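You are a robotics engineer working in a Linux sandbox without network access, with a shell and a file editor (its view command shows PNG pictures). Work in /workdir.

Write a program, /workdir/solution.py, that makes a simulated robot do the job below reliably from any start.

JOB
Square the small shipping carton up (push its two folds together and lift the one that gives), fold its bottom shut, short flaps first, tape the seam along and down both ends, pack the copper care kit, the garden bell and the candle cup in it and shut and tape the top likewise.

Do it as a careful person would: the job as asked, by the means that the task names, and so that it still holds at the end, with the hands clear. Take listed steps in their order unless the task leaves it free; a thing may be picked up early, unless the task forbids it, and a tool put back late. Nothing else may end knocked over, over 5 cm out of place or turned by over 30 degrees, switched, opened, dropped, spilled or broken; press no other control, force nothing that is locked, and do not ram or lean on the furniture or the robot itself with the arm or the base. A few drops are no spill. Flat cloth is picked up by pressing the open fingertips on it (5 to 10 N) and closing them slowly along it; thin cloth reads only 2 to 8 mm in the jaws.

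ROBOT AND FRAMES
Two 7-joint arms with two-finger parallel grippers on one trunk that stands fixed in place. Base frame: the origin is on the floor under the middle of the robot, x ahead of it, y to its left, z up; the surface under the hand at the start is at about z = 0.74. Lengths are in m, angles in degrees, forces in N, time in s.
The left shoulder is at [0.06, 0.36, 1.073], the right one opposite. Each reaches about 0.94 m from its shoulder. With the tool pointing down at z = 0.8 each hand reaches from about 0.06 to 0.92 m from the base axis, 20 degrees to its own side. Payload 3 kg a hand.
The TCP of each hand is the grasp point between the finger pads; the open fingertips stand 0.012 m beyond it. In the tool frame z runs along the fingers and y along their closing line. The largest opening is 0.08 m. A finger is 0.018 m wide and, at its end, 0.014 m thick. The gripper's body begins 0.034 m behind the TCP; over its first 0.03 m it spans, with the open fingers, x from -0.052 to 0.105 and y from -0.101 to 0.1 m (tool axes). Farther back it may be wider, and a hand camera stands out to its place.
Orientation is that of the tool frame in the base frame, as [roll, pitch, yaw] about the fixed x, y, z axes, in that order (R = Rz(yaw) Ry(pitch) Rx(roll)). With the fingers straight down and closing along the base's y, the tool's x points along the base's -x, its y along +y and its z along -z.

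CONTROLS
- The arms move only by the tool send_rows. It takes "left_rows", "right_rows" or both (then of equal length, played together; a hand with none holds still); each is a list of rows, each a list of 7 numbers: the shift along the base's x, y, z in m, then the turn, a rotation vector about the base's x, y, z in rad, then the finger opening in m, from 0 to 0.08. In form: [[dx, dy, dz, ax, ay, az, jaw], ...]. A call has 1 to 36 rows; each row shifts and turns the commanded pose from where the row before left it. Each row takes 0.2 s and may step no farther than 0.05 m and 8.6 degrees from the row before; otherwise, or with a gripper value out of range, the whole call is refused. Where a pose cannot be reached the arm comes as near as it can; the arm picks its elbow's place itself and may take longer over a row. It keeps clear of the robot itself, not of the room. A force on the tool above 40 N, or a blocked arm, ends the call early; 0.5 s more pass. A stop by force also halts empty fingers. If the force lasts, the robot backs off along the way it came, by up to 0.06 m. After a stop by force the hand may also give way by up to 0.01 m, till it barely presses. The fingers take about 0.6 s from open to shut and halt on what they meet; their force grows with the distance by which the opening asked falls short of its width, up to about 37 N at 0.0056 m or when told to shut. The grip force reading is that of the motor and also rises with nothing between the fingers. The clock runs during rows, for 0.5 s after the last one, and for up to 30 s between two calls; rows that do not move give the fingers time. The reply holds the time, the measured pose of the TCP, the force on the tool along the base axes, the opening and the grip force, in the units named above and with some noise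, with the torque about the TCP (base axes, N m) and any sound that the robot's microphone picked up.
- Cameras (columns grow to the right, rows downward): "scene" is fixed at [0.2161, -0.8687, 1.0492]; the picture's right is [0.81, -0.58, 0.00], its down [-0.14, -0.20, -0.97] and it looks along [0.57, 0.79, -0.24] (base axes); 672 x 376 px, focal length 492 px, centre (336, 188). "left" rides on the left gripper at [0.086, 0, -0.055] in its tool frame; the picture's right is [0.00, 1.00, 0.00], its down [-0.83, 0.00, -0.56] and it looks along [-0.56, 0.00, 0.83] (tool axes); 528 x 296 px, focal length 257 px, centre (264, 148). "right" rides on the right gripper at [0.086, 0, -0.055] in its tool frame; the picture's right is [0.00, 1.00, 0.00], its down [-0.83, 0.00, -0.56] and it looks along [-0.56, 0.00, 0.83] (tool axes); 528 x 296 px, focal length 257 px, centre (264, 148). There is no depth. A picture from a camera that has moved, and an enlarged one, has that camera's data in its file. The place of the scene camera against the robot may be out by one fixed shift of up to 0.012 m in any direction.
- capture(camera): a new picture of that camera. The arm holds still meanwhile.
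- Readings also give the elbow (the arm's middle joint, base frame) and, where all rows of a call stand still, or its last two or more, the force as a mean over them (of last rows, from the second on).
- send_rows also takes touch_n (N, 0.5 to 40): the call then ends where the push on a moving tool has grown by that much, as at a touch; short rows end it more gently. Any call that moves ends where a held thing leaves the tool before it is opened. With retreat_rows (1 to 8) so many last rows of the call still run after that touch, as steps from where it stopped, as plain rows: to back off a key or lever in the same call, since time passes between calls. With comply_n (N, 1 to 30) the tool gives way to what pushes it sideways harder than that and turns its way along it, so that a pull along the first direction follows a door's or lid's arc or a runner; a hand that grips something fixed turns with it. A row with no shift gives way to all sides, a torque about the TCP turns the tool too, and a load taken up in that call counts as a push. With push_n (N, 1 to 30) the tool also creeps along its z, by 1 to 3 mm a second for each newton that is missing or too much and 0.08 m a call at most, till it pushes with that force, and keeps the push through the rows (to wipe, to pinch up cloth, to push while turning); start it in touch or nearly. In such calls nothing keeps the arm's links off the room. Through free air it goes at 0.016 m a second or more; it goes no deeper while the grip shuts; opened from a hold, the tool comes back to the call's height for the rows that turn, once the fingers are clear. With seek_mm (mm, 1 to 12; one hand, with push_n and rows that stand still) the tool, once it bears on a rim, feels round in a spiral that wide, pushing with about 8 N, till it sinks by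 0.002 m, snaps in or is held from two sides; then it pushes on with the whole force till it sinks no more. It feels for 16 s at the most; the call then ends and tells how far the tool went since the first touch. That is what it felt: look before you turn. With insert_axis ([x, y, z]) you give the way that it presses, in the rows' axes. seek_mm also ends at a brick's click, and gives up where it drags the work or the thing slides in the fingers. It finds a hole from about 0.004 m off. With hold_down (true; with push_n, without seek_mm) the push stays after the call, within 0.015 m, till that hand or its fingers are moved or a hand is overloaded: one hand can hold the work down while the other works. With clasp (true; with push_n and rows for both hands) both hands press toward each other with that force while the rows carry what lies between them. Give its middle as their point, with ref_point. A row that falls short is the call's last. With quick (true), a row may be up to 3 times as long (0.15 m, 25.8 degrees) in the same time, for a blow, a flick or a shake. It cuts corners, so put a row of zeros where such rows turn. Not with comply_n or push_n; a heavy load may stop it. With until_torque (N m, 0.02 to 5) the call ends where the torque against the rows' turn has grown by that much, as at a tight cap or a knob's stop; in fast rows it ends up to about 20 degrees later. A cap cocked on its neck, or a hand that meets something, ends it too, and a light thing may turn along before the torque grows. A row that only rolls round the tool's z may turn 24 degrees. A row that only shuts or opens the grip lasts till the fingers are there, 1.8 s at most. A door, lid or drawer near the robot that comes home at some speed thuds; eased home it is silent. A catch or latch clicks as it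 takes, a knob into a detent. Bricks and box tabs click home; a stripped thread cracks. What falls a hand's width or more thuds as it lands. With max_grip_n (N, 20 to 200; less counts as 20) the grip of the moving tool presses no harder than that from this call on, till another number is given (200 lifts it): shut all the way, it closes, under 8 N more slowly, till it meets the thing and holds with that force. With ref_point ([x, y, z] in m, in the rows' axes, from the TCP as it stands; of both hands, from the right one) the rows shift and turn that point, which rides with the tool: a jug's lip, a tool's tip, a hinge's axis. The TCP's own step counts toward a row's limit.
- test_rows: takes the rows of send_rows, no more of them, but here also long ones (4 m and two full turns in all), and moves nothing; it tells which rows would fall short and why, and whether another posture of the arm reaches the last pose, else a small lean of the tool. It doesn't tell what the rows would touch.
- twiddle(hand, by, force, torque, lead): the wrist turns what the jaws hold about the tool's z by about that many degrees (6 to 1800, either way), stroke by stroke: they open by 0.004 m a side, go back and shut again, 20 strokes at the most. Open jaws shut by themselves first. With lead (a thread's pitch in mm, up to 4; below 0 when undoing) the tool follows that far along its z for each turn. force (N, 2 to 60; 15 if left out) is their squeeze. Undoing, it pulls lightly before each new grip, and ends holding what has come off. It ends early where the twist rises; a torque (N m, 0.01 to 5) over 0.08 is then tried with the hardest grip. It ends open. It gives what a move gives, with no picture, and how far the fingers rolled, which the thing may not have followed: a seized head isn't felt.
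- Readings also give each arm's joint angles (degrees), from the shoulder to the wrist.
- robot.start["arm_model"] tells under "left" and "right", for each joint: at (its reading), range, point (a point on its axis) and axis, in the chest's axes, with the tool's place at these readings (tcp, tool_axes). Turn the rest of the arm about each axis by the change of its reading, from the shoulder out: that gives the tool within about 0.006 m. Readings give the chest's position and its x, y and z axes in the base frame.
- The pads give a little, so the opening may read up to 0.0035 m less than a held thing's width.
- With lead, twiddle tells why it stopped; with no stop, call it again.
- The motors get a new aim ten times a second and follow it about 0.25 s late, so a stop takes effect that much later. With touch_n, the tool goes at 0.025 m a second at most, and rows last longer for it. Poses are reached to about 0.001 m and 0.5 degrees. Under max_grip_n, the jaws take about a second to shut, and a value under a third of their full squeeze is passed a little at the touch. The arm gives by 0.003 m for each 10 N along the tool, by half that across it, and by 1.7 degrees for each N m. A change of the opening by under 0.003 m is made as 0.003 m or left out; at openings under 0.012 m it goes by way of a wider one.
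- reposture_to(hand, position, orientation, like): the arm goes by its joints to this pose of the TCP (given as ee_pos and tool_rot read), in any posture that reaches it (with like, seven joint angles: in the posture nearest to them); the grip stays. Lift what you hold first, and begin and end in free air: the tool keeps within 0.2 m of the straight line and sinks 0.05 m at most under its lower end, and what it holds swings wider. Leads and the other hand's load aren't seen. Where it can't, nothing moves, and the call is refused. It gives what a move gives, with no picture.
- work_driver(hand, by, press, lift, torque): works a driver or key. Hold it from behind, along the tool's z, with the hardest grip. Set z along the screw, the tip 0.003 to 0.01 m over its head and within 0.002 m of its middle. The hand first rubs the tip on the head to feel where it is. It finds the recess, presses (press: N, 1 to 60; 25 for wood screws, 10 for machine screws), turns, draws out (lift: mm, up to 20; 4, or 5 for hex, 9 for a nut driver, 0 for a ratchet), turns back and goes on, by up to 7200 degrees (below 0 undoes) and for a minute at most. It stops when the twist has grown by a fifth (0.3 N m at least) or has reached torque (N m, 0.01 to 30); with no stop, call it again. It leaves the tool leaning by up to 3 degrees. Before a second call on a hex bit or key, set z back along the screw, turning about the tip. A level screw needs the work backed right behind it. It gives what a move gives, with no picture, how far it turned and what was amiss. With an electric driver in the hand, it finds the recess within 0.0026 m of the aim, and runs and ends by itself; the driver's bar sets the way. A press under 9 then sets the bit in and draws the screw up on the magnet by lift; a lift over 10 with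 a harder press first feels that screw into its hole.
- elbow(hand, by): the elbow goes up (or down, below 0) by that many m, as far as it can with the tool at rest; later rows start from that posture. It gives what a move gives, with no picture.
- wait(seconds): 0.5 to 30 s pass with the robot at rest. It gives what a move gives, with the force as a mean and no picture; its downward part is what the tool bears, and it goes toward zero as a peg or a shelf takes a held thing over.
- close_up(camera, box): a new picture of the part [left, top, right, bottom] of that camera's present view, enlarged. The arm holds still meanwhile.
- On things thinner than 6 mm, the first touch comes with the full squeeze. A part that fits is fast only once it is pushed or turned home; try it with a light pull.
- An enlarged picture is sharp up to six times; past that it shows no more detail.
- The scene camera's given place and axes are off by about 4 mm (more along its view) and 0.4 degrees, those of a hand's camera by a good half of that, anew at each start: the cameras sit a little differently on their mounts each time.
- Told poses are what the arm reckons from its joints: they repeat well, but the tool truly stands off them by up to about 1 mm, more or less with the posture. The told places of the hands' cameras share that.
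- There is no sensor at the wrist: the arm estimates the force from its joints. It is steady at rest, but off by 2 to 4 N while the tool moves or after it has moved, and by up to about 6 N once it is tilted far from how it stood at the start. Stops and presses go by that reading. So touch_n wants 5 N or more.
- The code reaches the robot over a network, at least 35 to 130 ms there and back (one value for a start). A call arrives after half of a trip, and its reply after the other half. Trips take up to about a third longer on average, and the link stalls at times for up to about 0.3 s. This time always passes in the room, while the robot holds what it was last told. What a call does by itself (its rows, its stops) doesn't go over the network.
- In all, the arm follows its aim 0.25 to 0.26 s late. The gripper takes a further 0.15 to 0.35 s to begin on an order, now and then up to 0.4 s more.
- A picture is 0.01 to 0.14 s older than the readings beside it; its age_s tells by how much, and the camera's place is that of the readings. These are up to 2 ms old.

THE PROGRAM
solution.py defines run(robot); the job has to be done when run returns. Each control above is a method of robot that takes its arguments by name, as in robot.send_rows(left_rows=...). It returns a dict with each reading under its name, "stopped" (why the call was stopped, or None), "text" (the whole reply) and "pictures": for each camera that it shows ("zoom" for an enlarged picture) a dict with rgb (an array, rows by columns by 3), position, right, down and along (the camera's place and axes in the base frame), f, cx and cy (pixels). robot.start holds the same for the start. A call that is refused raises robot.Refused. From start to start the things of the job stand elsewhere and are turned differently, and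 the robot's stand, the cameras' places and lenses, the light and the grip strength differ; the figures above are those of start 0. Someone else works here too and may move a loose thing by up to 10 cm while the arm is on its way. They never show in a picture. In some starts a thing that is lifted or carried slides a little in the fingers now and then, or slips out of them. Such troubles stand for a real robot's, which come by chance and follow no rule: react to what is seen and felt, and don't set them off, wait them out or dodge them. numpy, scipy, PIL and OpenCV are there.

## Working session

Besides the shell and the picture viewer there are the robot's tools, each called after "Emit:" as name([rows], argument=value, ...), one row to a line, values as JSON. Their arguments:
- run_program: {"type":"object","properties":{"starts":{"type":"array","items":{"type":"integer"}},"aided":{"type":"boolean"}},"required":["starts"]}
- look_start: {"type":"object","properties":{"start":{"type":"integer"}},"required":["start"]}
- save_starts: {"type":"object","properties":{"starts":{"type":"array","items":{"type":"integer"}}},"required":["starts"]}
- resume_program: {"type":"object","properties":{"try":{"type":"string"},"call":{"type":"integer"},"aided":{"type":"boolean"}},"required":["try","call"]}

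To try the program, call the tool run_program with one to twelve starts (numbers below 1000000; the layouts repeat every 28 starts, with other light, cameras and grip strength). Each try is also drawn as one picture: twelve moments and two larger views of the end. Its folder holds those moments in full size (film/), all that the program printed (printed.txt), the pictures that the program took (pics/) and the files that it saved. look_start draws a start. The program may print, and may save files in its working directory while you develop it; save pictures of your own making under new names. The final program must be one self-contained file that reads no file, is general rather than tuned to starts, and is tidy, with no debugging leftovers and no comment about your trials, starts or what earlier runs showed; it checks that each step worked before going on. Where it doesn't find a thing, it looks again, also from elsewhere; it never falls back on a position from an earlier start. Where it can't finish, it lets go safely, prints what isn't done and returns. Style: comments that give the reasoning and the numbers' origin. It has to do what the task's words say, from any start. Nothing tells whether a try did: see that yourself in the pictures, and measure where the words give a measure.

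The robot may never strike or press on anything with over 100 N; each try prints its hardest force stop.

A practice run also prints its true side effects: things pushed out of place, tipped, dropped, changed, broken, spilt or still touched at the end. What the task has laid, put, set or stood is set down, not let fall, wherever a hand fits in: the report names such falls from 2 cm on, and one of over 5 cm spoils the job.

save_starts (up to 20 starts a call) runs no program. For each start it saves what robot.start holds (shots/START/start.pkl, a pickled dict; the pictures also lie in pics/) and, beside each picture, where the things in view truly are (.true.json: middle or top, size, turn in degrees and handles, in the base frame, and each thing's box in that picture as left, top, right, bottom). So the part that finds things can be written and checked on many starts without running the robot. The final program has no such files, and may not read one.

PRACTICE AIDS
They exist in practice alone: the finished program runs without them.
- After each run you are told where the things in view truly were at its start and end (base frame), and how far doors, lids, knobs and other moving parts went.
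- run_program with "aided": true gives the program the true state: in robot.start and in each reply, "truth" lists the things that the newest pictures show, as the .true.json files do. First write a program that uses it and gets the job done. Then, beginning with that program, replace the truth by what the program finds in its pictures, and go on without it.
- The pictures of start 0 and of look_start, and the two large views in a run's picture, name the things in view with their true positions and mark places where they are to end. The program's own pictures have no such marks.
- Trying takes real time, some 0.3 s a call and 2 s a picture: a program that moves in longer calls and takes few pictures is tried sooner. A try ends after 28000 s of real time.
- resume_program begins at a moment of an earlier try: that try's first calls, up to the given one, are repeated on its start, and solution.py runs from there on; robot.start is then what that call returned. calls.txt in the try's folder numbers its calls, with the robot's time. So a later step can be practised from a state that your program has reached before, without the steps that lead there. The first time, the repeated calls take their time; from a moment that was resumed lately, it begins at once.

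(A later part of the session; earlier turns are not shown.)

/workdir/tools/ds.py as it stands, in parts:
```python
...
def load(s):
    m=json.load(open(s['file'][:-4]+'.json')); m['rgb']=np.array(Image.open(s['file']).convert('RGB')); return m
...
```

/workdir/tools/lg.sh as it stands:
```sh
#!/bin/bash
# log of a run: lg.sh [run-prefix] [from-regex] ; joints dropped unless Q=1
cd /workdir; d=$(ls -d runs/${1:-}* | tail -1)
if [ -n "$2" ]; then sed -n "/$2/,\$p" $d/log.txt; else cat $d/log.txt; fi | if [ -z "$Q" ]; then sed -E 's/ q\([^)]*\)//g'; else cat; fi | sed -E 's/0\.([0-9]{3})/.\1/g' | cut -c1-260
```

```bash
cd /workdir && cat src/d_1_views.py src/d_2_eyes.py
```

```text
# ---------------------------------------------------------------------------------------
# Pictures, and fitting a known shape to them
# ---------------------------------------------------------------------------------------
def ramp(x, low, high):
    return np.clip((x - low) / (high - low), 0, 1)


# Colours by two ratios that shade does not change: warm = log(R/B), green = log(G/sqrt(RB)),
# both 0 on the table. Measured (warm, green): floor and tissue box (0.15, 0), board
# (0.5 to 0.9, 0.05), copper (0.7, -0.05), tape (1.1, 0.2), the gun's red (1, -0.5), the
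# kit's blue (-0.8, 0) and the cup's green (-0.1, 0.3). The limits lie between these.
COLOURS = {
    "brown": lambda warm, green: ramp(warm, 0.15, 0.4) * ramp(green, -0.3, -0.15),
    "copper": lambda warm, green: ramp(warm, 0.4, 0.6) * ramp(green, 0.05, 0.0),
    "orange": lambda warm, green: ramp(warm, 0.6, 0.9) * ramp(green, 0.02, 0.12),
    "red": lambda warm, green: ramp(warm, 0.1, 0.3) * ramp(green, -0.1, -0.25),
    "red or orange": lambda warm, green: ramp(warm, 0.25, 0.6),
    "blue": lambda warm, green: ramp(warm, -0.2, -0.45),
    "green": lambda warm, green: ramp(warm, 0.45, 0.25) * ramp(green, 0.06, 0.16),
    "green or brown": lambda warm, green: np.maximum(ramp(warm, 0.15, 0.4), ramp(green, 0.06, 0.16)),
}


def sample(image, pixels):
    """Interpolated values at an array of (column, row); 0 outside the picture."""
    pixels = np.clip(pixels, -9, 9999).astype(np.float32)
    return cv2.remap(image, pixels[..., 0], pixels[..., 1], cv2.INTER_LINEAR)


class View:
    """A hand camera's picture. A shape is a list of convex parts, each an array of points."""

    def __init__(self, hand, picture, pose, white, mount):
        self.hand, self.picture, self.mount = hand, picture, mount
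        self.position = vec(*picture["position"])
        self.axes = np.array([picture[axis] for axis in ("right", "down", "along")], float)
        # The added 4 keeps the grain of black pixels from passing for colour.
        self.rgb = ((picture["rgb"] + 4.0) / white).astype(np.float32)
        red, green, blue = cv2.split(np.log(cv2.GaussianBlur(self.rgb, (0, 0), 0.7)))
        self.warm, self.green, self.light = red - blue, green - (red + blue) / 2, green
        self.masks = {}
        finger = np.vstack([block((-0.012, -0.002, -0.03), (0.012, 0.016, 0.014)),
                            block((-0.014, 0.004, -0.03), (0.014, 0.03, -0.015))]) + pose.jaw / 2 * EY
        self.free = 1 - self.draw([pose.p + finger * (1, side, 1) @ pose.R.T for side in (1, -1)])

    def mask(self, colour):
        if colour not in self.masks:
            mask = self.masks[colour] = COLOURS[colour](self.warm, self.green).astype(np.float32)
            if colour == "blue":       # fill in the kit's white lettering
                solid = np.uint8(mask > 0.9)
                for patch in cv2.findContours(solid, cv2.RETR_EXTERNAL, cv2.CHAIN_APPROX_SIMPLE)[0]:
                    cv2.fillConvexPoly(mask, cv2.convexHull(patch), 1)
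        return self.masks[colour]

    def in_camera(self, points, mount=None):
        """`mount` is how the camera sits off its told place: a turn and a shift."""
        mount = self.mount if mount is None else mount
        return ((points - self.position) @ self.axes.T - mount[3:]) @ matrix(mount[:3])

    def project(self, points, mount=None):
        local = self.in_camera(points, mount)
        flat = local[..., :2] / np.maximum(local[..., 2:], 0.003)
        # Pixel (0, 0) covers the picture's coordinates from 0 to 1.
        return self.picture["f"] * flat + (self.picture["cx"] - 0.5, self.picture["cy"] - 0.5)

    def faces(self, shape):
        return all(self.in_camera(part)[:, 2].min() > 0.003 for part in shape)

    def draw(self, shape):
        canvas = np.zeros(self.rgb.shape[:2], np.float32)
        for part in shape:
            corners = np.round(self.project(part) * 16).astype(np.int32)
            cv2.fillConvexPoly(canvas, cv2.convexHull(corners), 1, shift=4)
        return canvas

    def ignore(self, shape):
        self.free *= 1 - self.draw(shape)

    def share(self, shape, colour):
        """How much of what is in sight of a shape has this colour."""
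        area = self.draw(shape) * self.free
        return float((area * self.mask(colour)).sum() / max(area.sum(), 1))

    def from_above(self, image, xs, ys, z):
        """The image as it falls on a level plane: a row for each x, a column for each y."""
        return sample(image, self.project(np.stack(np.meshgrid(xs, ys, z, indexing="ij"), -1)[:, :, 0]))

    def outline(self, shape):
        """Spots 3 pixels apart round the shape's outline, as far as it is in sight: the
        two points that each lies between, how far between, its pixel and its normal."""
        pixels = self.project(np.vstack(shape))
        ends, first = [], 0
        for part in shape:
            hull = cv2.convexHull(pixels[first:first + len(part)].astype(np.float32), returnPoints=False)
            ends.append(first + np.column_stack([hull, np.roll(hull, -1)]))
            first += len(part)
        ends = np.vstack(ends)
        sides = pixels[ends[:, 1]] - pixels[ends[:, 0]]
        reached = np.cumsum(np.linalg.norm(sides, axis=1) + 1e-9)
        way = np.arange(0, reached[-1], max(3.0, reached[-1] / 30000))     # OpenCV's limit
        side = np.searchsorted(reached, way)
        length = np.diff(reached, prepend=0)[side]
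        between = (1 - (reached[side] - way) / length)[:, None]
        spots = pixels[ends[side, 0]] + between * sides[side]
        normals = sides[side, ::-1] * (1, -1) / length[:, None]
        drawn = self.draw(shape)
        inner, outer = (spots - 2.5 * normals)[None], (spots + 2.5 * normals)[None]
        keep = ((sample(drawn * self.free, inner) > 0.9) & (sample((1 - drawn) * self.free, outer) > 0.9))[0]
        return ends[side][keep], between[keep], spots[keep], normals[keep]

    def edges(self, spots, normals, colour, reach):
        """How far along each normal the colour ends, in pixels; NaN where it does not."""
        steps = np.arange(-reach - 3, reach + 3.1, 0.5)
        pixels = spots[:, None] + steps[:, None] * normals[:, None]
        kernel = np.r_[0, np.ones(5), 0, -np.ones(5), 0].astype(np.float32)[None] / 5
        drop = cv2.filter2D(sample(self.mask(colour), pixels), -1, kernel)[:, 6:-6]
        best = np.argmax(drop - 0.2 * np.abs(steps[6:-6]) / reach, axis=1)
        rows = np.arange(len(spots))[:, None]
        window = rows, best[:, None] + np.arange(13)
        # To a fraction of a pixel: each colour across the edge is a blend of those on
        # its two sides, and the inner one's parts add up to the edge's place.
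        colours = sample(self.rgb, pixels)[window]
        inner, outer = colours[:, :2].mean(axis=1)[:, None], colours[:, -2:].mean(axis=1)[:, None]
        plane = np.cross(inner, outer)
        of_inner = np.maximum((np.cross(colours, outer) * plane).sum(axis=2), 0)
        of_outer = np.maximum((np.cross(inner, colours) * plane).sum(axis=2), 0)
        blend = (of_inner / (of_inner + of_outer + 1e-12))[:, 2:-2]
        found = (drop[rows[:, 0], best] > 0.4) & (sample(self.free, pixels)[window].min(axis=1) > 0.9)
        return np.where(found, steps[best + 6] + 0.5 * (blend.sum(axis=1) - 4.5), np.nan)


def overlap(views, shape, colour):
    """Pixels of the shape that have the colour, less those that have not."""
    return sum(float((view.draw(shape) * view.free * (2 * view.mask(colour) - 1)).sum()) for view in views)


def climb(score, start, strides):
    """Raise a score by steps along one parameter at a time, halving them four times."""
    best, top = vec(*start), score(start)
    for scale in (1, 0.5, 0.25, 0.125, 0.0625):
        for _ in range(8):
            before = top
            for step in np.diag(strides)[np.nonzero(strides)] * scale:
                for trial in (best + step, best - step):
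                    value = score(trial)
                    if value > top:
                        best, top = trial, value
                        break
            if top == before:
                break
    return best


def fit(views, shapes, start, spread, mounts=None):
    """Move the outlines of shapes(parameters), a dict by colour, onto the pictures' edges.
    `spread` is how far each parameter may be expected to be off its start. With
    mounts(parameters), a dict by hand, the cameras' mounts are fitted too.
    Returns the parameters and the share of the outline that has met an edge."""
    start, spread = vec(*start), vec(*spread)

    def mount(view, x):
        return mounts(x)[view.hand] if mounts else view.mount

    def misses(x):
        points = {colour: np.vstack(shape) for colour, shape in shapes(x).items()}
        parts = []
        for view, colour, ends, between, goals, normals in matches:
            a, b = view.project(points[colour], mount(view, x))[ends.T]
            parts.append(((a + between * (b - a) - goals) * normals).sum(axis=1))
        return np.concatenate(parts)

    x = start
    for reach in (9, 5, 3, 2):
        matches, total = [], 0
        for view in views:
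            view.mount = mount(view, x)
            for colour, shape in shapes(x).items():
                ends, between, spots, normals = view.outline(shape)
                if len(spots) and view.faces(shape):
                    total += len(spots)
                    offsets = view.edges(spots, normals, colour, reach)
                    goals, found = spots + offsets[:, None] * normals, np.isfinite(offsets)
                    matches.append((view, colour, ends[found], between[found], goals[found], normals[found]))
        if total < 12:
            return x, 0.0
        for _ in range(3):
            miss = misses(x)
            slope = np.column_stack([(misses(x + step) - miss) * 1000 for step in np.diag(spread) / 1000])
            # Edges of other things count the less the farther off they are. Neighbouring
            # spots err alike, so each is only trusted to about 2 pixels.
            weighted = slope.T / (1 + (miss / (0.35 * reach)) ** 2) / 2 ** 2
            x = x - spread * np.linalg.solve(weighted @ slope + np.eye(len(x)),
                                             weighted @ miss + (x - start) / spread)
    return x, float((np.abs(misses(x)) < 1.5).sum() / total)


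# ---------------------------------------------------------------------------------------
# Finding the things
# ---------------------------------------------------------------------------------------
GOOD_COLOUR = {"kit": "blue", "bell": "brown", "cup": "green or brown"}
NEAREST = 0.0165                                # the hand cameras' least distance
CELL = 0.004                                   # of the maps of the table
MAP_X = np.arange(0.44, 0.98, CELL)            # up to the leaflet, whose drawings are brown too
MAP_Y = np.arange(-0.85, 0.52, CELL)


def disc(radius):
    """A kernel that averages a map over a disc."""
    steps = np.arange(-int(radius / CELL), int(radius / CELL) + 1) * CELL
    inside = (np.hypot(*np.meshgrid(steps, steps)) <= radius).astype(np.float32)
    return inside / inside.sum()


def peaks(response, count):
    """The places on the table of a map's highest peaks, at least 40 mm apart."""
    response, places = response.copy(), []
    for _ in range(count):
        row, column = np.unravel_index(np.argmax(response), response.shape)
        if response[row, column] < 0.15:
            break
        places.append(vec(MAP_X[row], MAP_Y[column], TABLE))
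        cv2.circle(response, (int(column), int(row)), int(0.04 / CELL), 0, -1)
    return places


def colour_map(views, colour, height):
    """Where the views show a colour at this height over the table."""
    def total(image_of):
        return sum(view.from_above(image_of(view), MAP_X, MAP_Y, TABLE + height) for view in views)
    return total(lambda view: view.free * view.mask(colour)) / np.maximum(total(lambda view: view.free), 1)


def moved(thing, x):
    return thing._replace(centre=vec(x[0], x[1], TABLE), yaw=x[2])


def scaled(thing, x):
    """The shape of a thing at (x, y, yaw, scale). A camera that sits a few millimetres
    off along its view shows things 1 or 2 % too large or too small."""
    thing = moved(thing, x)
    return [thing.centre + x[3] * (part - thing.centre) for part in thing.shape()]


class Eyes:
    """Each find_ method returns a thing as it is seen now, or raises Trouble."""

    def __init__(self, robot, arms):
        self.robot, self.arms = robot, arms
        self.mount = {hand: np.zeros(6) for hand in HANDS}
        self.white = {}
        self.views = []         # the newest ones

    def shoot(self, *hands):
        views = self.views = []
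        for hand in hands:
            picture, pose = self.robot.capture(camera=hand)["pictures"][hand], self.arms.pose(hand)
            if hand not in self.white:
                self.white[hand] = self.table_colour(View(hand, picture, pose, 1.0, self.mount[hand]))
            views.append(View(hand, picture, pose, self.white[hand], self.mount[hand]))
        return views

    @staticmethod
    def table_colour(view):
        """Each camera has its own colour cast, which its first picture of the table shows."""
        xs, ys = np.arange(0.6, 0.87, 0.01), np.arange(-0.6, 0.26, 0.01)
        free, warm, rgb = (view.from_above(image, xs, ys, TABLE)
                           for image in (view.free, view.warm, view.rgb))
        bare = (free > 0.9) & (warm < np.percentile(warm[free > 0.9], 20) + 0.25)
        return np.median(rgb[bare] / rgb[bare][:, 1:2], axis=0) * np.median(rgb[bare][:, 1])

    @staticmethod
    def find_left_edge(view):
        """The y at which the pale table top drops into the dark."""
        ys = np.arange(0.56, 0.2, -0.002)
        brightness = view.from_above(np.exp(view.light), np.arange(0.58, 0.86, 0.005), ys, TABLE)
        return ys[3:-3][np.argmax(np.median(brightness[:, 6:] - brightness[:, :-6], axis=0))]

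    # ----- carton ----------------------------------------------------------------------
    def find_flat(self, views):
        brown = colour_map(views, "brown", 0.01) - colour_map(views, "orange", 0.01)
        for place in peaks(cv2.filter2D(brown, -1, disc(0.15)), 1):
            guess = Box("lying", place, 90.0, FLAT_SHEAR)
            rough = max((climb(lambda x: overlap(views, moved(guess, x).shape(), "brown"),
                               (*place[:2], yaw), (0.03, 0.03, 16)) for yaw in (45, 90, 135)),
                        key=lambda x: overlap(views, moved(guess, x).shape(), "brown"))
            # The dark slots between the upper layer's flaps are 35 mm off the middle,
            # away from the fold that gives.
            flat = moved(guess, rough)
            if self.slots(views, flat._replace(yaw=flat.yaw + 180)) > self.slots(views, flat):
                flat = flat._replace(yaw=wrap(flat.yaw + 180))
            x, met = fit(views, lambda x: {"brown": scaled(flat, x)},
                         (*flat.centre[:2], flat.yaw, 1), (0.02, 0.02, 5, 0.008))
            self.met = met; self.more = x[3], max(view.share(scaled(flat, x), "brown") for view in views)  # DEV
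            if met > 0.4 and max(view.share(scaled(flat, x), "brown") for view in views) > 0.93:
                return moved(flat, x)
        raise Trouble("the flat carton is not in sight")

    @staticmethod
    def slots(views, flat):
        """How much darker than the board the darkest line near the slots' place is."""
        along = np.arange(0.02, 0.05, 0.001)[:, None, None]
        across = np.r_[-0.12:-0.065:0.005, 0.065:0.12:0.005][None, :, None]
        points = flat.centre + 0.009 * EZ + along * flat.along + across * flat.across
        lines = [sample(view.light, view.project(points)).mean(axis=1) for view in views]
        return max(np.median(line) - line.min() for line in lines)

    def calibrate(self, views, flat):
        """Fit the cameras' mounts together with the flat carton, seen from several sides.
        The mounts are known to be off by about 0.25 degrees and 2 to 3 mm."""
        def mounts(x):
            return {"left": x[3:9], "right": x[9:]}

        x, met = fit(views, lambda x: {"brown": moved(flat, x).shape()},
                     np.r_[flat.centre[:2], flat.yaw, np.zeros(12)],
                     [0.02, 0.02, 5] + [0.005, 0.005, 0.005, 0.002, 0.002, 0.003] * 2, mounts)
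        if met < 0.7:
            raise Trouble("the pictures of the flat carton do not agree")
        self.mount = mounts(x)
        return moved(flat, x)

    def find_box(self, views, guesses):
        """The first of the guesses that can be made to fit well, else the best one."""
        best, top = None, 0.55
        for guess in guesses:
            box, met = self.fit_box(views, guess)
            if met > top:
                best, top = box, met
            if top > 0.75:
                break
        self.met = top  # DEV
        if best is None:
            raise Trouble("the carton is not in sight")
        return best

    @staticmethod
    def fit_box(views, guess):
        def box(x):
            return moved(guess, x)._replace(shear=x[3], flaps=tuple(x[4:]))

        def score(x):
            # A flap inside the others' outline is taken to be as expected.
            return overlap(views, box(x).shape(), "brown") - 3 * np.abs(x[4:] - guess.flaps).sum()

        standing = guess.stance != "lying"
        x = np.r_[guess.centre[:2], guess.yaw, guess.shear, guess.flaps]
        x = climb(score, x, (0.04, 0.04, 16, 4 if standing else 24, 0, 0, 0, 0))
        for index in range(4, 8) if standing else ():
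            angles = x[index], *range(-90, 100, 10)
            x = max((np.where(np.arange(8) == index, angle, x) for angle in angles), key=score)
        x = climb(score, x, (0.008, 0.008, 4, 4, 0, 0, 0, 0))
        spread = [0.01, 0.01, 4, 4] + [12 if standing else 2] * 4
        x, met = fit(views, lambda x: {"brown": box(x).shape()}, x, spread)
        return box(x), met

    @staticmethod
    def has_moved(views, box):
        """Whether a place 2 cm or more away explains the pictures clearly better."""
        views = [view for view in views if view.faces(box.shape())]

        def score(x):
            return overlap(views, moved(box, x).shape(), "brown")

        here = np.r_[box.centre[:2], box.yaw]
        best = climb(score, here, (0.04, 0.04, 0))
        return np.linalg.norm(best - here) > 0.02 and score(best) - score(here) > 0.05 * abs(score(best))

    @staticmethod
    def short_flap_angles(views, box):
        """Folded short flaps lie inside the box's outline. Their free edges are sought
        as the step from their lit top to the dark inside."""
        angles = np.arange(66.0, 125)
        found = []
        for end in (1, -1):
            slanted = box.across * cos(box.shear) + box.along * sin(box.shear)
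            inward = -end * np.cross(slanted, EZ)
            hinge = box.point(end * HALF_LONG, 0, -BOARD) + np.linspace(-0.06, 0.06, 25)[:, None] * slanted
            directions = (sin(angles)[:, None] * inward + cos(angles)[:, None] * EZ)[:, None]
            steps, counts = 0, 0
            for view in views:
                # The long flap and wall on the camera's side hide a part.
                side = np.sign((view.position - box.centre) @ box.across)
                wall = block((-HALF_LONG, side * HALF_SHORT, -WALL), (HALF_LONG, side * HALF_SHORT, 0))
                clear = view.free * (1 - view.draw([box.shape()[2 if side > 0 else 3],
                                                    np.array([box.point(*corner) for corner in wall])]))
                on, off = (view.project(hinge + (FLAP + beyond) * directions) for beyond in (-0.003, 0.003))
                seen = sample(clear, on) * sample(clear, off)
                darkening = np.clip(sample(view.light, on) - sample(view.light, off), -0.5, 1)
                steps += (seen * darkening).sum(axis=1)
                counts += seen.sum(axis=1)
            response = steps / np.maximum(counts, 8)
            strong = np.maximum(response - 0.75 * response.max(), 0)
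            found.append(float(strong @ angles / strong.sum()) if response.max() > 0.15 else 0.0)
        return found

    @staticmethod
    def is_taped(view, box, end):
        """Whether there is tape on both sides of the seam for 30 mm down the far (1) or the
        near (-1) wall. From the near end the whole top is checked too."""
        def covered(line):
            def warmth(across):
                return sample(view.warm, view.project(np.array([[box.point(x, across, z) for x, z in line]])))

            # Seen at a slant the glossy tape pales, but it stays 0.28 warmer than the board.
            board = np.median([warmth(-0.05), warmth(0.05)])
            return all(np.mean(warmth(across) > board + 0.13) > 0.8 for across in (-0.008, 0.008))

        return (covered([(end * (HALF_LONG + BOARD / 2), up) for up in np.arange(-0.03, -0.007, 0.002)]) and
                (end > 0 or covered([(along, BOARD) for along in np.arange(-0.105, 0.106, 0.005)])))

    # ----- goods -----------------------------------------------------------------------
    @staticmethod
    def is_in_box(name, view, box):
        """From above, each good shows a few hundred pixels of its colour in the opening."""
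        colour = {"kit": "blue", "bell": "copper", "cup": "green"}[name]
        opening = view.draw([np.array([box.point(x, y, 0) for x in (-0.105, 0.105) for y in (-0.07, 0.07)])])
        lit = cv2.blur(view.mask(colour) * (view.light > -2.2), (3, 3)) > 0.7
        return (opening * view.free * lit).sum() > 60

    def find_good(self, name, views, box):
        """On the table, beside the carton. It is only taken to lie tipped over if it does
        not fit standing."""
        for view in views:
            view.ignore(box.shape())
        chart = colour_map(views, GOOD_COLOUR[name], 0.02)
        patch, surroundings = (cv2.filter2D(chart, -1, disc(radius)) for radius in (0.024, 0.06))
        places = peaks(1.6 * patch - 2 * surroundings, 4)
        best, top = None, 0.5
        for tipped, yaws in ((False, (0, 60, 120) if name == "kit" else (0,)), (True, range(0, 360, 60))):
            needed = top + 0.2 * tipped
            for start in [Good(name, place, yaw, tipped) for place in places for yaw in yaws]:
                good, rating = self.rate_good(views, start)
                if rating > max(top, needed):
                    best, top = good, rating
            if top > 0.75:
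                break
        self.met = top  # DEV
        if best is None:
            raise Trouble(f"the {name} is not in sight")
        return best

    @staticmethod
    def rate_good(views, start):
        colour = GOOD_COLOUR[start.name]
        turn = 0 if start.round else 16
        x = climb(lambda x: overlap(views, scaled(start, x), colour),
                  (*start.centre[:2], start.yaw, 1), (0.008, 0.008, turn, 0))
        x, met = fit(views, lambda x: {colour: scaled(start, x)}, x, (0.01, 0.01, max(turn, 0.001), 0.012))
        good = moved(start, x)
        # Seen from above, bell and cup are both copper discs; the cup's wall adds green.
        areas = [view.draw(good.shape()) * view.free for view in views]
        green = sum((area * view.green).sum() for area, view in zip(areas, views)) / max(np.sum(areas), 1)
        if good.name != "kit" and (green > 0.015) != (good.name == "cup"):
            return good, 0.0
        return good, met * min(1.0, max(view.share(good.shape(), colour) for view in views) / 0.7)

    # ----- tape gun --------------------------------------------------------------------
    def find_gun(self, views):
        """The gun as it lies on the table, found by its red hub; or else standing on edge,
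        found by its red handle."""
        for place in peaks(cv2.filter2D(colour_map(views, "red", 0.055), -1, disc(0.035)), 2):
            gun, met = self.fit_gun(views, place, np.eye(3), GUN_HEIGHT)
            self.met = met  # DEV
            if met > 0.5:
                return gun
        for place in peaks(cv2.filter2D(colour_map(views, "red", ON_EDGE_HEIGHT), -1, disc(0.03)), 2):
            gun, met = self.fit_gun(views, place, ON_EDGE, ON_EDGE_HEIGHT)
            handle, roller = gun.place(HANDLE), gun.place(ROLLER)
            self.met = met; self.more = [(round(view.share([handle], "red"), 2), round(view.share([roller], "orange"), 2), round(view.share([gun.place(ROLL)], "orange"), 2)) for view in views]  # DEV
            # The side plate hides much of the roll, so both ends of the gun have to show.
            if met > 0.3 and any(view.share([handle], "red") > 0.6 and view.share([roller], "orange") > 0.3
                                 for view in views):
                return gun
        raise Trouble("the tape gun is not in sight")

    @staticmethod
    def fit_gun(views, place, tilt, height):
        flat = tilt[2, 2] > 0.9

        def gun(x):
            R = rot(EZ, x[2]) @ tilt
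            return Gun(vec(x[0], x[1], TABLE + height) - R @ ROLL_AT * flat, R)

        def shapes(x):
            handle, hub, roll, roller = (gun(x).place(part) for part in (HANDLE, HUB, ROLL, ROLLER))
            if flat:
                return {"red": [handle, hub], "red or orange": [handle, roll]}
            return {"red": [handle], "orange": [roll, roller]}

        def score(x):
            return sum(overlap(views, shape, colour) for colour, shape in shapes(x).items()
                       if colour != "red or orange")

        x = max((vec(*place[:2], yaw) for yaw in range(-180, 180, 6)), key=score)
        x, met = fit(views, shapes, climb(score, x, (0.008, 0.008, 4)), (0.01, 0.01, 5))
        return gun(x), met

    def find_slide(self):
        """How the gun sits off GUN_GRIP: (x, z, turn about y) in its own frame, the
        ways in which it can slide between the jaws. The right camera sees its handle from
        30 mm away and a bit of the roll."""
        view, = self.shoot("right")
        tool = self.arms.pose("right")

        def shapes(x):
            # From so near, the rest of the mount's error shows; x[3:] takes it up.
            R = tool.R @ GUN_GRIP.R.T
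            turned = R @ rot(EZ, x[4]) @ rot(EY, x[2])
            gun = Gun(tool.p + R @ vec(x[0], x[3], x[1]) - turned @ GUN_GRIP.p, turned)
            # The camera shows nothing that is nearer than NEAREST, so the handle is cut there.
            handle, forward = gun.place(HANDLE), turned[:, 0]
            missing = np.maximum(NEAREST - view.in_camera(handle)[:, 2], 0)
            handle += np.outer(missing / (forward @ view.axes[2]), forward)
            return {"red": [handle], "red or orange": [handle, gun.place(ROLL)]}

        def score(x):
            return overlap([view], shapes(x)["red"], "red")

        x = max((vec(0, 0, turn, 0, 0) for turn in range(-14, 12)), key=score)
        x = climb(score, x, (0, 0.002, 2, 0.002, 0))
        for _ in range(3):
            x, met = fit([view], shapes, x, (0.005, 0.003, 5, 0.002, 2))
        self.met = met  # DEV
        # Held too far back, the handle would look the same, but the roll would be missing.
        handle, roll = shapes(x)["red or orange"]
        view.ignore([handle])
        if met < 0.18 or view.share([roll], "red or orange") < 0.15:
            raise Trouble("the gun does not sit in the fingers as it should")
        return x[:3]
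```

```bash
cd /workdir && tools/lg.sh 111_start152 | sed -n 366,420p | cut -c1-200; ls runs/111_start152 runs/111_start152/film
```

```text
399 [702] take_gun:1934<seal:1837 R p(.777 -.632 .819) F(-1 -1 -5) g21.8 
400 [708] take_gun:1935<seal:1837 R p(.670 -.520 .977) F(2 -2 -2) g21.8 
401 [711] come_beside:1158<tape:1965 R p(.811 -.239 .983) F(3 -2 0) g0.0 stopped in row 9 (right hand): the held thing left the tool; the commanded pose is now the measured one
!! recover <run_path>.Trouble: stopped in row 9 (right hand): the held thing left the tool; the commanded pose is now the measured one
402 [712] back_off:1284<recover:1260 R p(.810 -.239 .983) F(3 -2 0) g50.3 
403 [714] back_off:1286<recover:1260 R p(.810 -.264 1.060) F(3 -2 -0) g50.3 
404 [717] back_off:1286<recover:1260 L p(.589 -.101 1.070) F(-2 0 -1) g59.7 
405 [720] rest:1299<recover:1260 L p(.536 .072 1.211) F(-2 1 -1) g79.6 
406 [725] rest:1299<recover:1260 R p(.536 -.272 1.202) F(0 -2 -0) g80.0 
   > find_box upright (.6689 -.1000) yaw 0.4 shear -3.6 flaps (102 97 94 73) met 0.73 err (0.7 0.3) 0.4 true shear -2.6 flaps (95 94 43 42) tilt 90
411 [728] hold_seam:1863<seal:1836 L p(.591 -.101 .968) F(-2 1 -1) g79.6 
   > has_moved False
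414 [731] hold_seam:1865<seal:1836 L p(.591 -.101 .883) F(-2 -1 7) g69.4 
415 [734] hold_seam:1866<seal:1836 L p(.591 -.101 .869) F(-4 1 16) g59.7 
   > has_moved False
418 [737] ready_gun:1910<take_gun:1921 R p(.618 -.480 1.165) F(-1 0 -2) g80.0 
   > find_gun (.8903 -.1867) -140.6 met 0.92 err (-1.5 -1.0 0.0) 0.4
!! recover <run_path>.Trouble: the gun does not lie where it can be taken
420 [738] back_off:1286<recover:1260 R p(.621 -.479 1.165) F(-2 -1 -2) g80.0 
421 [741] back_off:1286<recover:1260 L p(.579 -.101 1.060) F(-1 -1 -2) g60.5 
422 [744] rest:1299<recover:1260 L p(.537 .071 1.202) F(-0 -2 -0) g80.0 
423 [745] take_resting_posture:1307<rest:1301 L p(.536 .072 1.201) F(-1 -1 -1) g80.0 
424 [748] rest:1299<recover:1260 R p(.536 -.271 1.201) F(-1 -1 -2) g80.0 
   > find_box upright (.6560 -.0993) yaw 0.6 shear -3.1 flaps (99 98 94 44) met 0.79 err (-1.9 0.7) 0.6 true shear -2.5 flaps (95 94 43 42) tilt 90
429 [751] hold_seam:1863<seal:1836 L p(.577 -.100 .968) F(-0 -0 -1) g80.0 
   > has_moved False
432 [754] hold_seam:1865<seal:1836 L p(.578 -.100 .883) F(-4 2 9) g69.8 
433 [756] hold_seam:1866<seal:1836 L p(.578 -.101 .869) F(-5 2 18) g58.5 
   > has_moved False
436 [759] ready_gun:1910<take_gun:1921 R p(.619 -.480 1.165) F(-1 -1 -0) g80.0 
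   > find_gun (.8904 -.1865) -140.6 met 0.91 err (-1.4 -0.9 0.0) 0.4
!! recover <run_path>.Trouble: the gun does not lie where it can be taken
438 [760] back_off:1286<recover:1260 R p(.622 -.480 1.165) F(-2 -1 -1) g80.0 
439 [763] back_off:1286<recover:1260 L p(.566 -.102 1.060) F(-4 -0 -0) g59.7 
440 [766] rest:1299<recover:1260 L p(.536 .072 1.202) F(-2 -2 -0) g79.6 
441 [769] rest:1299<recover:1260 R p(.537 -.271 1.202) F(-0 -0 -1) g80.0 
   > find_box upright (.6456 -.0998) yaw 0.7 shear -2.4 flaps (97 98 94 44) met 0.83 err (-1.9 0.2) -0.3 true shear -2.5 flaps (94 94 43 42) tilt 90
446 [772] turn_between_hands:1665<seal:1833 L p(.644 .024 .879) F(-2 -0 1) g49.5 R p(.647 -.224 .880) F(2 0 0) g49.9 
   > has_moved False
449 [774] turn_between_hands:1666<seal:1833 L p(.644 .009 .821) F(1 1 0) g49.5 R p(.646 -.209 .820) F(2 0 1) g49.9 
450 [776] turn_between_hands:1667<seal:1833 L p(.646 -.006 .820) F(1 7 -2) g49.5 R p(.647 -.194 .820) F(1 -8 -0) g49.9 
451 [777] turn_between_hands:1668<seal:1833 L p(.681 -.006 .831) F(-1 7 -1) g49.5 R p(.680 -.194 .831) F(-0 -8 2) g49.9 
452 [778] turn_between_hands:1669<seal:1833 L p(.681 -.006 .822) F(-1 7 3) g49.5 R p(.680 -.194 .822) F(2 -6 2) g49.9 
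453 [779] turn_between_hands:1670<seal:1833 L p(.680 .008 .821) F(-1 1 1) g49.5 R p(.679 -.209 .821) F(1 1 -0) g49.9 
454 [781] turn_between_hands:1671<seal:1833 L p(.680 .053 1.021) F(0 -0 -2) g49.5 R p(.679 -.254 1.020) F(3 -1 -0) g49.9 
455 [784] rest:1299<turn_between_hands:1672 L p(.536 .072 1.202) F(-2 1 -1) g79.6 R p(.536 -.273 1.202) F(-1 -1 -1) g80.0 
   > find_box upright (.6823 -.0998) yaw -0.0 shear -2.9 flaps (98 98 98 47) met 0.85 err (0.7 0.2) -0.0 true shear -2.5 flaps (98 93 42 42) tilt 90
458 [787] hold_seam:1863<seal:1836 L p(.604 -.100 .968) F(-1 -0 0) g79.6 
   > has_moved False
461 [790] hold_seam:1865<seal:1836 L p(.604 -.100 .884) F(-2 0 6) g69.4 
462 [793] hold_seam:1866<seal:1836 L p(.604 -.100 .869) F(-2 1 18) g59.7 
   > has_moved False
465 [796] ready_gun:1910<take_gun:1921 R p(.619 -.479 1.165) F(-0 -1 -2) g80.0 
   > find_gun (.8883 -.1819) -133.7 met 0.90 err (-1.3 -0.3 0.0) -0.7
!! recover <run_path>.Trouble: the gun does not lie where it can be taken
runs/111_start152:
calls.txt
dev.pkl
film
film.png
log.txt
pics
printed.txt
solution.py

runs/111_start152/film:
00_0s.png
01_44s.png
02_72s.png
03_110s.png
04_140s.png
05_219s.png
06_280s.png
07_392s.png
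08_491s.png
09_673s.png
10_790s.png
11_912s.png
```

```bash
cd /workdir && tools/lg.sh 111_start157 "== 9" | head -60 | cut -c1-220
```

```text
== 9 pack the care kit (call 242)
243 [421] look_at_goods:1378<pack:1532 L p(.609 .120 1.196) F(-1 1 0) g79.6 
   > find_good kit (.7803 .2294) 90  met 1.00 err (0.3 0.4) 0.3 tilt 0
245 [424] take:1432<put_in_box:1551 L p(.781 .202 .870) F(0 1 1) g79.6 
   > find_good kit (.7804 .2289) 90  met 1.00 err (0.4 -0.1) 0.1 tilt 0
247 [426] take:1438<put_in_box:1551 L p(.780 .200 .821) F(-0 -0 0) g79.6 
248 [428] take:1439<put_in_box:1551 L p(.780 .200 .770) F(-1 -1 0) g79.6 
250 [430] take:1443<put_in_box:1551 L p(.780 .200 .770) F(-1 -0 0) g50.3 
251 [434] put_in_box:1553<pack:1537 L p(.780 .200 1.000) F(-0 0 -1) g50.3 
252 [437] put_in_box:1554<pack:1537 L p(.673 -.131 1.001) F(-2 -0 -2) g50.3 
   > has_moved False
255 [440] set_down:1450<put_in_box:1556 L p(.672 -.129 .818) F(0 1 3) g49.8 
256 [442] set_down:1451<put_in_box:1556 L p(.671 -.130 .793) F(-0 -1 3) g49.6 
257 [444] set_down:1452<put_in_box:1556 L p(.671 -.130 .793) F(-1 0 0) g69.5 
258 [446] put_in_box:1557<pack:1537 L p(.671 -.129 1.001) F(-0 0 -0) g69.5 
259 [447] is_packed:1527<pack:1538 L p(.671 -.129 1.001) F(0 -0 0) g69.5 
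   > is_in_box True
== 10 pack the bell (call 260)
261 [451] look_at_goods:1378<pack:1532 L p(.608 .119 1.196) F(-0 -0 -0) g79.6 
   > find_good bell (.6007 .1977) -0  met 1.00 err (0.7 0.7) -0.0 tilt 0
263 [456] take:1432<put_in_box:1551 L p(.601 .198 .865) F(-0 -1 1) g79.6 
   > find_good bell (.5996 .1972) 0  met 0.99 err (-0.4 0.2) 0.0 tilt 0
265 [458] take:1438<put_in_box:1551 L p(.600 .197 .814) F(-1 -0 1) g79.6 
266 [460] take:1439<put_in_box:1551 L p(.600 .197 .764) F(0 -1 2) g79.6 
268 [462] take:1443<put_in_box:1551 L p(.600 .197 .764) F(-0 -0 1) g42.2 
269 [465] put_in_box:1553<pack:1537 L p(.599 .197 1.000) F(-1 -0 -1) g42.2 
270 [473] put_in_box:1554<pack:1537 L p(.673 -.133 1.000) F(-0 -2 -2) g42.2 
   > has_moved False
273 [476] set_down:1450<put_in_box:1556 L p(.675 -.135 .860) F(-2 1 6) g42.2 stopped in row 13 (left hand): the force on the tool passed its limit at 52 N (the readings are from after the stop); the commanded pose is now
!! recover <run_path>.Trouble: stopped in row 13 (left hand): the force on the tool passed its limit at 52 N (the readings are from after the stop); the commanded pose is now the measured one
274 [477] back_off:1286<recover:1260 R p(.534 -.273 1.201) F(1 0 -1) g80.0 
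275 [480] back_off:1286<recover:1260 L p(.674 -.134 1.058) F(-0 1 -1) g42.2 
276 [488] put_back:1276<recover:1260 L p(.600 .198 .997) F(1 -0 1) g42.2 
277 [491] set_down:1450<put_back:1277 L p(.601 .197 .789) F(0 0 2) g42.2 
278 [493] set_down:1451<put_back:1277 L p(.601 .197 .765) F(0 -0 2) g42.2 
279 [494] set_down:1452<put_back:1277 L p(.601 .197 .765) F(0 -0 4) g80.0 
280 [500] rest:1299<recover:1260 L p(.536 .072 1.201) F(-1 0 0) g80.0 
281 [501] rest:1299<recover:1260 R p(.536 -.272 1.201) F(1 -2 0) g80.0 
   > find_box upright (.6732 -.1189) yaw 0.4 shear -2.5 flaps (1 -1 -61 -62) met 0.97 err (0.6 0.5) 0.4 true shear -2.6 flaps (0 -0 -60 -60) tilt 90
284 [504] look_at_goods:1378<pack:1532 L p(.609 .120 1.196) F(-0 -0 -0) g80.0 
   > find_good bell (.6014 .1982) -0  met 1.00 err (0.4 0.2) -0.0 tilt 0
286 [507] swivel:1728<put_in_box:1546 R p(.675 -.295 .923) F(1 -1 -2) g50.0 
   > has_moved False
289 [509] swivel:1730<put_in_box:1546 R p(.674 -.246 .889) F(2 -2 0) g50.0 
290 [510] swivel:1731<put_in_box:1546 R p(.674 -.246 .888) F(1 -2 0) g3.2 
291 [512] swivel:1734<put_in_box:1546 R p(.680 -.228 .889) F(1 -2 -2) g3.2 
292 [514] swivel:1735<put_in_box:1546 R p(.680 -.228 .889) F(1 -2 -2) g40.3 
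293 [515] swivel:1736<put_in_box:1546 R p(.680 -.277 .923) F(2 -2 -1) g40.3 
294 [518] rest:1299<swivel:1737 R p(.536 -.273 1.201) F(3 -0 -1) g80.0 
   > find_box upright (.6791 -.1005) yaw 0.4 shear -2.5 flaps (1 0 -61 -56) met 0.96 err (0.5 0.2) 0.4 true shear -2.6 flaps (0 -0 -60 -55) tilt 90
297 [523] take:1432<put_in_box:1551 L p(.601 .199 .865) F(-1 -1 1) g80.0 
   > find_good bell (.6007 .1977) 0  met 0.99 err (-0.3 -0.3) 0.0 tilt 0
299 [525] take:1438<put_in_box:1551 L p(.601 .197 .814) F(0 -1 2) g80.0 
300 [527] take:1439<put_in_box:1551 L p(.601 .197 .764) F(-2 -1 2) g80.0 
302 [529] take:1443<put_in_box:1551 L p(.601 .197 .764) F(-2 -1 2) g42.2 
303 [532] put_in_box:1553<pack:1537 L p(.601 .197 1.000) F(0 -0 -0) g42.2 
304 [540] put_in_box:1554<pack:1537 L p(.681 -.136 1.000) F(-0 -1 -1) g42.2 
   > has_moved False
307 [543] set_down:1450<put_in_box:1556 L p(.683 -.136 .860) F(-0 1 4) g42.2 stopped in row 13 (left hand): the force on the tool passed its limit at 49 N (the readings are from after the stop); the commanded pose is now
!! recover <run_path>.Trouble: stopped in row 13 (left hand): the force on the tool passed its limit at 49 N (the readings are from after the stop); the commanded pose is now the measured one
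```

```bash
cd /workdir && tools/lg.sh 111_start157 "== 8" | head -16 | cut -c1-220; cat tools/sh.py; ls runs/111_start157/pics | sed -n 60,100p | tr '\n' ' '; cat runs/111_start157/printed.txt | head -5
```

```text
== 8 spread the top's long flaps (call 233)
234 [409] spread_long_flaps:1781 L p(.672 -.028 .998) F(-1 -0 0) g59.7 R p(.671 -.172 .998) F(2 -1 0) g59.9 
   > has_moved False
237 [410] spread_long_flaps:1782 L p(.673 -.055 .921) F(0 0 0) g59.7 R p(.672 -.147 .921) F(1 -2 -1) g59.9 
238 [413] spread_long_flaps:1783 L p(.673 .018 .845) F(-2 2 8) g59.9 R p(.673 -.220 .845) F(1 -4 8) g60.0 
239 [415] spread_long_flaps:1784 L p(.672 -.009 .988) F(-1 -0 -0) g59.7 R p(.672 -.193 .987) F(1 -2 -0) g59.9 
240 [418] rest:1299<spread_long_flaps:1785 L p(.536 .071 1.201) F(0 0 0) g79.6 R p(.536 -.271 1.200) F(3 -1 -0) g80.0 
   > find_box upright (.6717 -.0999) yaw 0.3 shear -2.6 flaps (1 -1 -62 -62) met 0.96 err (0.5 0.4) 0.3 true shear -2.6 flaps (0 -0 -61 -60) tilt 90
== 9 pack the care kit (call 242)
243 [421] look_at_goods:1378<pack:1532 L p(.609 .120 1.196) F(-1 1 0) g79.6 
   > find_good kit (.7803 .2294) 90  met 1.00 err (0.3 0.4) 0.3 tilt 0
245 [424] take:1432<put_in_box:1551 L p(.781 .202 .870) F(0 1 1) g79.6 
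   > find_good kit (.7804 .2289) 90  met 1.00 err (0.4 -0.1) 0.1 tilt 0
247 [426] take:1438<put_in_box:1551 L p(.780 .200 .821) F(-0 -0 0) g79.6 
248 [428] take:1439<put_in_box:1551 L p(.780 .200 .770) F(-1 -1 0) g79.6 
250 [430] take:1443<put_in_box:1551 L p(.780 .200 .770) F(-1 -0 0) g50.3 
import sys,glob
exec(open('/workdir/vis/lib.py').read())
d=glob.glob(f'runs/{sys.argv[1]}*')[0]; ns=sys.argv[4:]
fs=[glob.glob(f'{d}/pics/{int(n):03d}_*.png')[0] for n in ns]
sheet([loadpic(f)['rgb'] for f in fs],cols=int(sys.argv[2]),scale=float(sys.argv[3]),labels=ns)
112_right.png 128_left.json 128_left.png 129_right.json 129_right.png 132_left.json 132_left.png 133_right.json 133_right.png 144_left.json 144_left.png 145_right.json 145_right.png 147_left.json 147_left.png 148_right.json 148_right.png 157_left.json 157_left.png 158_right.json 158_right.png 160_left.json 160_left.png 161_right.json 161_right.png 170_left.json 170_left.png 171_right.json 171_right.png 173_left.json 173_left.png 174_right.json 174_right.png 183_left.json 183_left.png 184_right.json 184_right.png 185_left.json 185_left.png 186_right.json 186_right.png Trying to pack the bell: stopped in row 13 (left hand): the force on the tool passed its limit at 52 N (the readings are from after the stop); the commanded pose is now the measured one
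Trying to pack the bell: stopped in row 13 (left hand): the force on the tool passed its limit at 49 N (the readings are from after the stop); the commanded pose is now the measured one
Trying to pack the bell: stopped in row 13 (left hand): the force on the tool passed its limit at 46 N (the readings are from after the stop); the commanded pose is now the measured one
Trying to pack the bell: stopped in row 13 (left hand): the force on the tool passed its limit at 50 N (the readings are from after the stop); the commanded pose is now the measured one
Trying to pack the bell: stopped in row 13 (left hand): the force on the tool passed its limit at 50 N (the readings are from after the stop); the commanded pose is now the measured one
```

```bash
cd /workdir && ls runs/111_start157/pics | grep png | awk -F_ '$1>=240 && $1<=310' | tr '\n' ' '; python3 tools/sh.py 111_start157 3 1.0 249 253 259 271 282 283
```

```text
241_right.png 244_left.png 245_right.png 247_left.png 251_right.png 253_left.png 254_right.png 256_left.png 257_right.png 268_left.png 269_right.png 270_left.png 271_right.png 273_left.png 274_right.png 280_left.png 281_right.png 283_left.png 285_left.png 288_left.png 292_left.png 293_right.png 300_left.png 302_left.png 304_left.png 307_left.png Traceback (most recent call last):
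  File "/workdir/tools/sh.py", line 4, in <module>
    fs=[glob.glob(f'{d}/pics/{int(n):03d}_*.png')[0] for n in ns]
        ~~~~~~~~~~~~~~~~~~~~~~~~~~~~~~~~~~~~~~~~~^^^
IndexError: list index out of range
```

```bash
cd /workdir && sed -n 240,275p runs/111_start157/calls.txt | cut -c1-120; python3 - <<'E'
import pickle
d=pickle.load(open('runs/111_start157/dev.pkl','rb'))
print(len(d['shots']))
import glob
fs=sorted(glob.glob('runs/111_start157/pics/*.png'))
print(len(fs))
for s,f in zip(d['shots'],fs[3:]):
    if 235<s['n']<312: print(s['n'],s['cam'],s['who'],f.split('/')[-1])
E
```

```text
240 418.0 s send_rows
241 418.0 s capture
242 418.1 s capture
243 421.0 s send_rows
244 421.0 s capture
245 424.5 s send_rows
246 424.6 s capture
247 425.9 s send_rows
248 428.4 s send_rows
249 428.5 s capture
250 430.5 s send_rows
251 433.5 s send_rows
252 436.8 s send_rows
253 436.9 s capture
254 436.9 s capture
255 440.3 s send_rows
256 442.0 s send_rows
257 443.5 s send_rows
258 446.3 s send_rows
259 447.4 s send_rows
260 447.5 s capture
261 451.4 s send_rows
262 451.5 s capture
263 456.5 s send_rows
264 456.6 s capture
265 457.8 s send_rows
266 460.3 s send_rows
267 460.4 s capture
268 462.3 s send_rows
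269 465.3 s send_rows
270 472.9 s send_rows
271 472.9 s capture
272 473.0 s capture
273 476.3 s send_rows
274 477.2 s send_rows
275 480.2 s send_rows
141
144
236 right spread_long_flaps:1781 274_right.png
241 left look_at_box:1343<spread_long_flaps:1786 280_left.png
242 right look_at_box:1343<spread_long_flaps:1786 281_right.png
244 left look_at_goods:1378<pack:1532 283_left.png
246 left take:1433<put_in_box:1551 285_left.png
249 left take:1441<put_in_box:1551 288_left.png
253 left put_in_box:1555<pack:1537 292_left.png
254 right put_in_box:1555<pack:1537 293_right.png
260 left is_packed:1528<pack:1538 300_left.png
262 left look_at_goods:1378<pack:1532 302_left.png
264 left take:1433<put_in_box:1551 304_left.png
267 left take:1441<put_in_box:1551 307_left.png
271 left put_in_box:1555<pack:1537 312_left.png
272 right put_in_box:1555<pack:1537 313_right.png
282 left look_at_box:1343 324_left.png
283 right look_at_box:1343 325_right.png
285 left look_at_goods:1378<pack:1532 327_left.png
287 left swivel:1729<put_in_box:1546 329_left.png
288 right swivel:1729<put_in_box:1546 330_right.png
295 left look_at_box:1343<swivel:1738 338_left.png
296 right look_at_box:1343<swivel:1738 339_right.png
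298 left take:1433<put_in_box:1551 341_left.png
301 left take:1441<put_in_box:1551 344_left.png
305 left put_in_box:1555<pack:1537 348_left.png
306 right put_in_box:1555<pack:1537 349_right.png
```

```bash
cd /workdir && python3 tools/sh.py 111_start157 3 1.0 288 292 293 300 312 313 324 325 348
```

```text
(no output)
```

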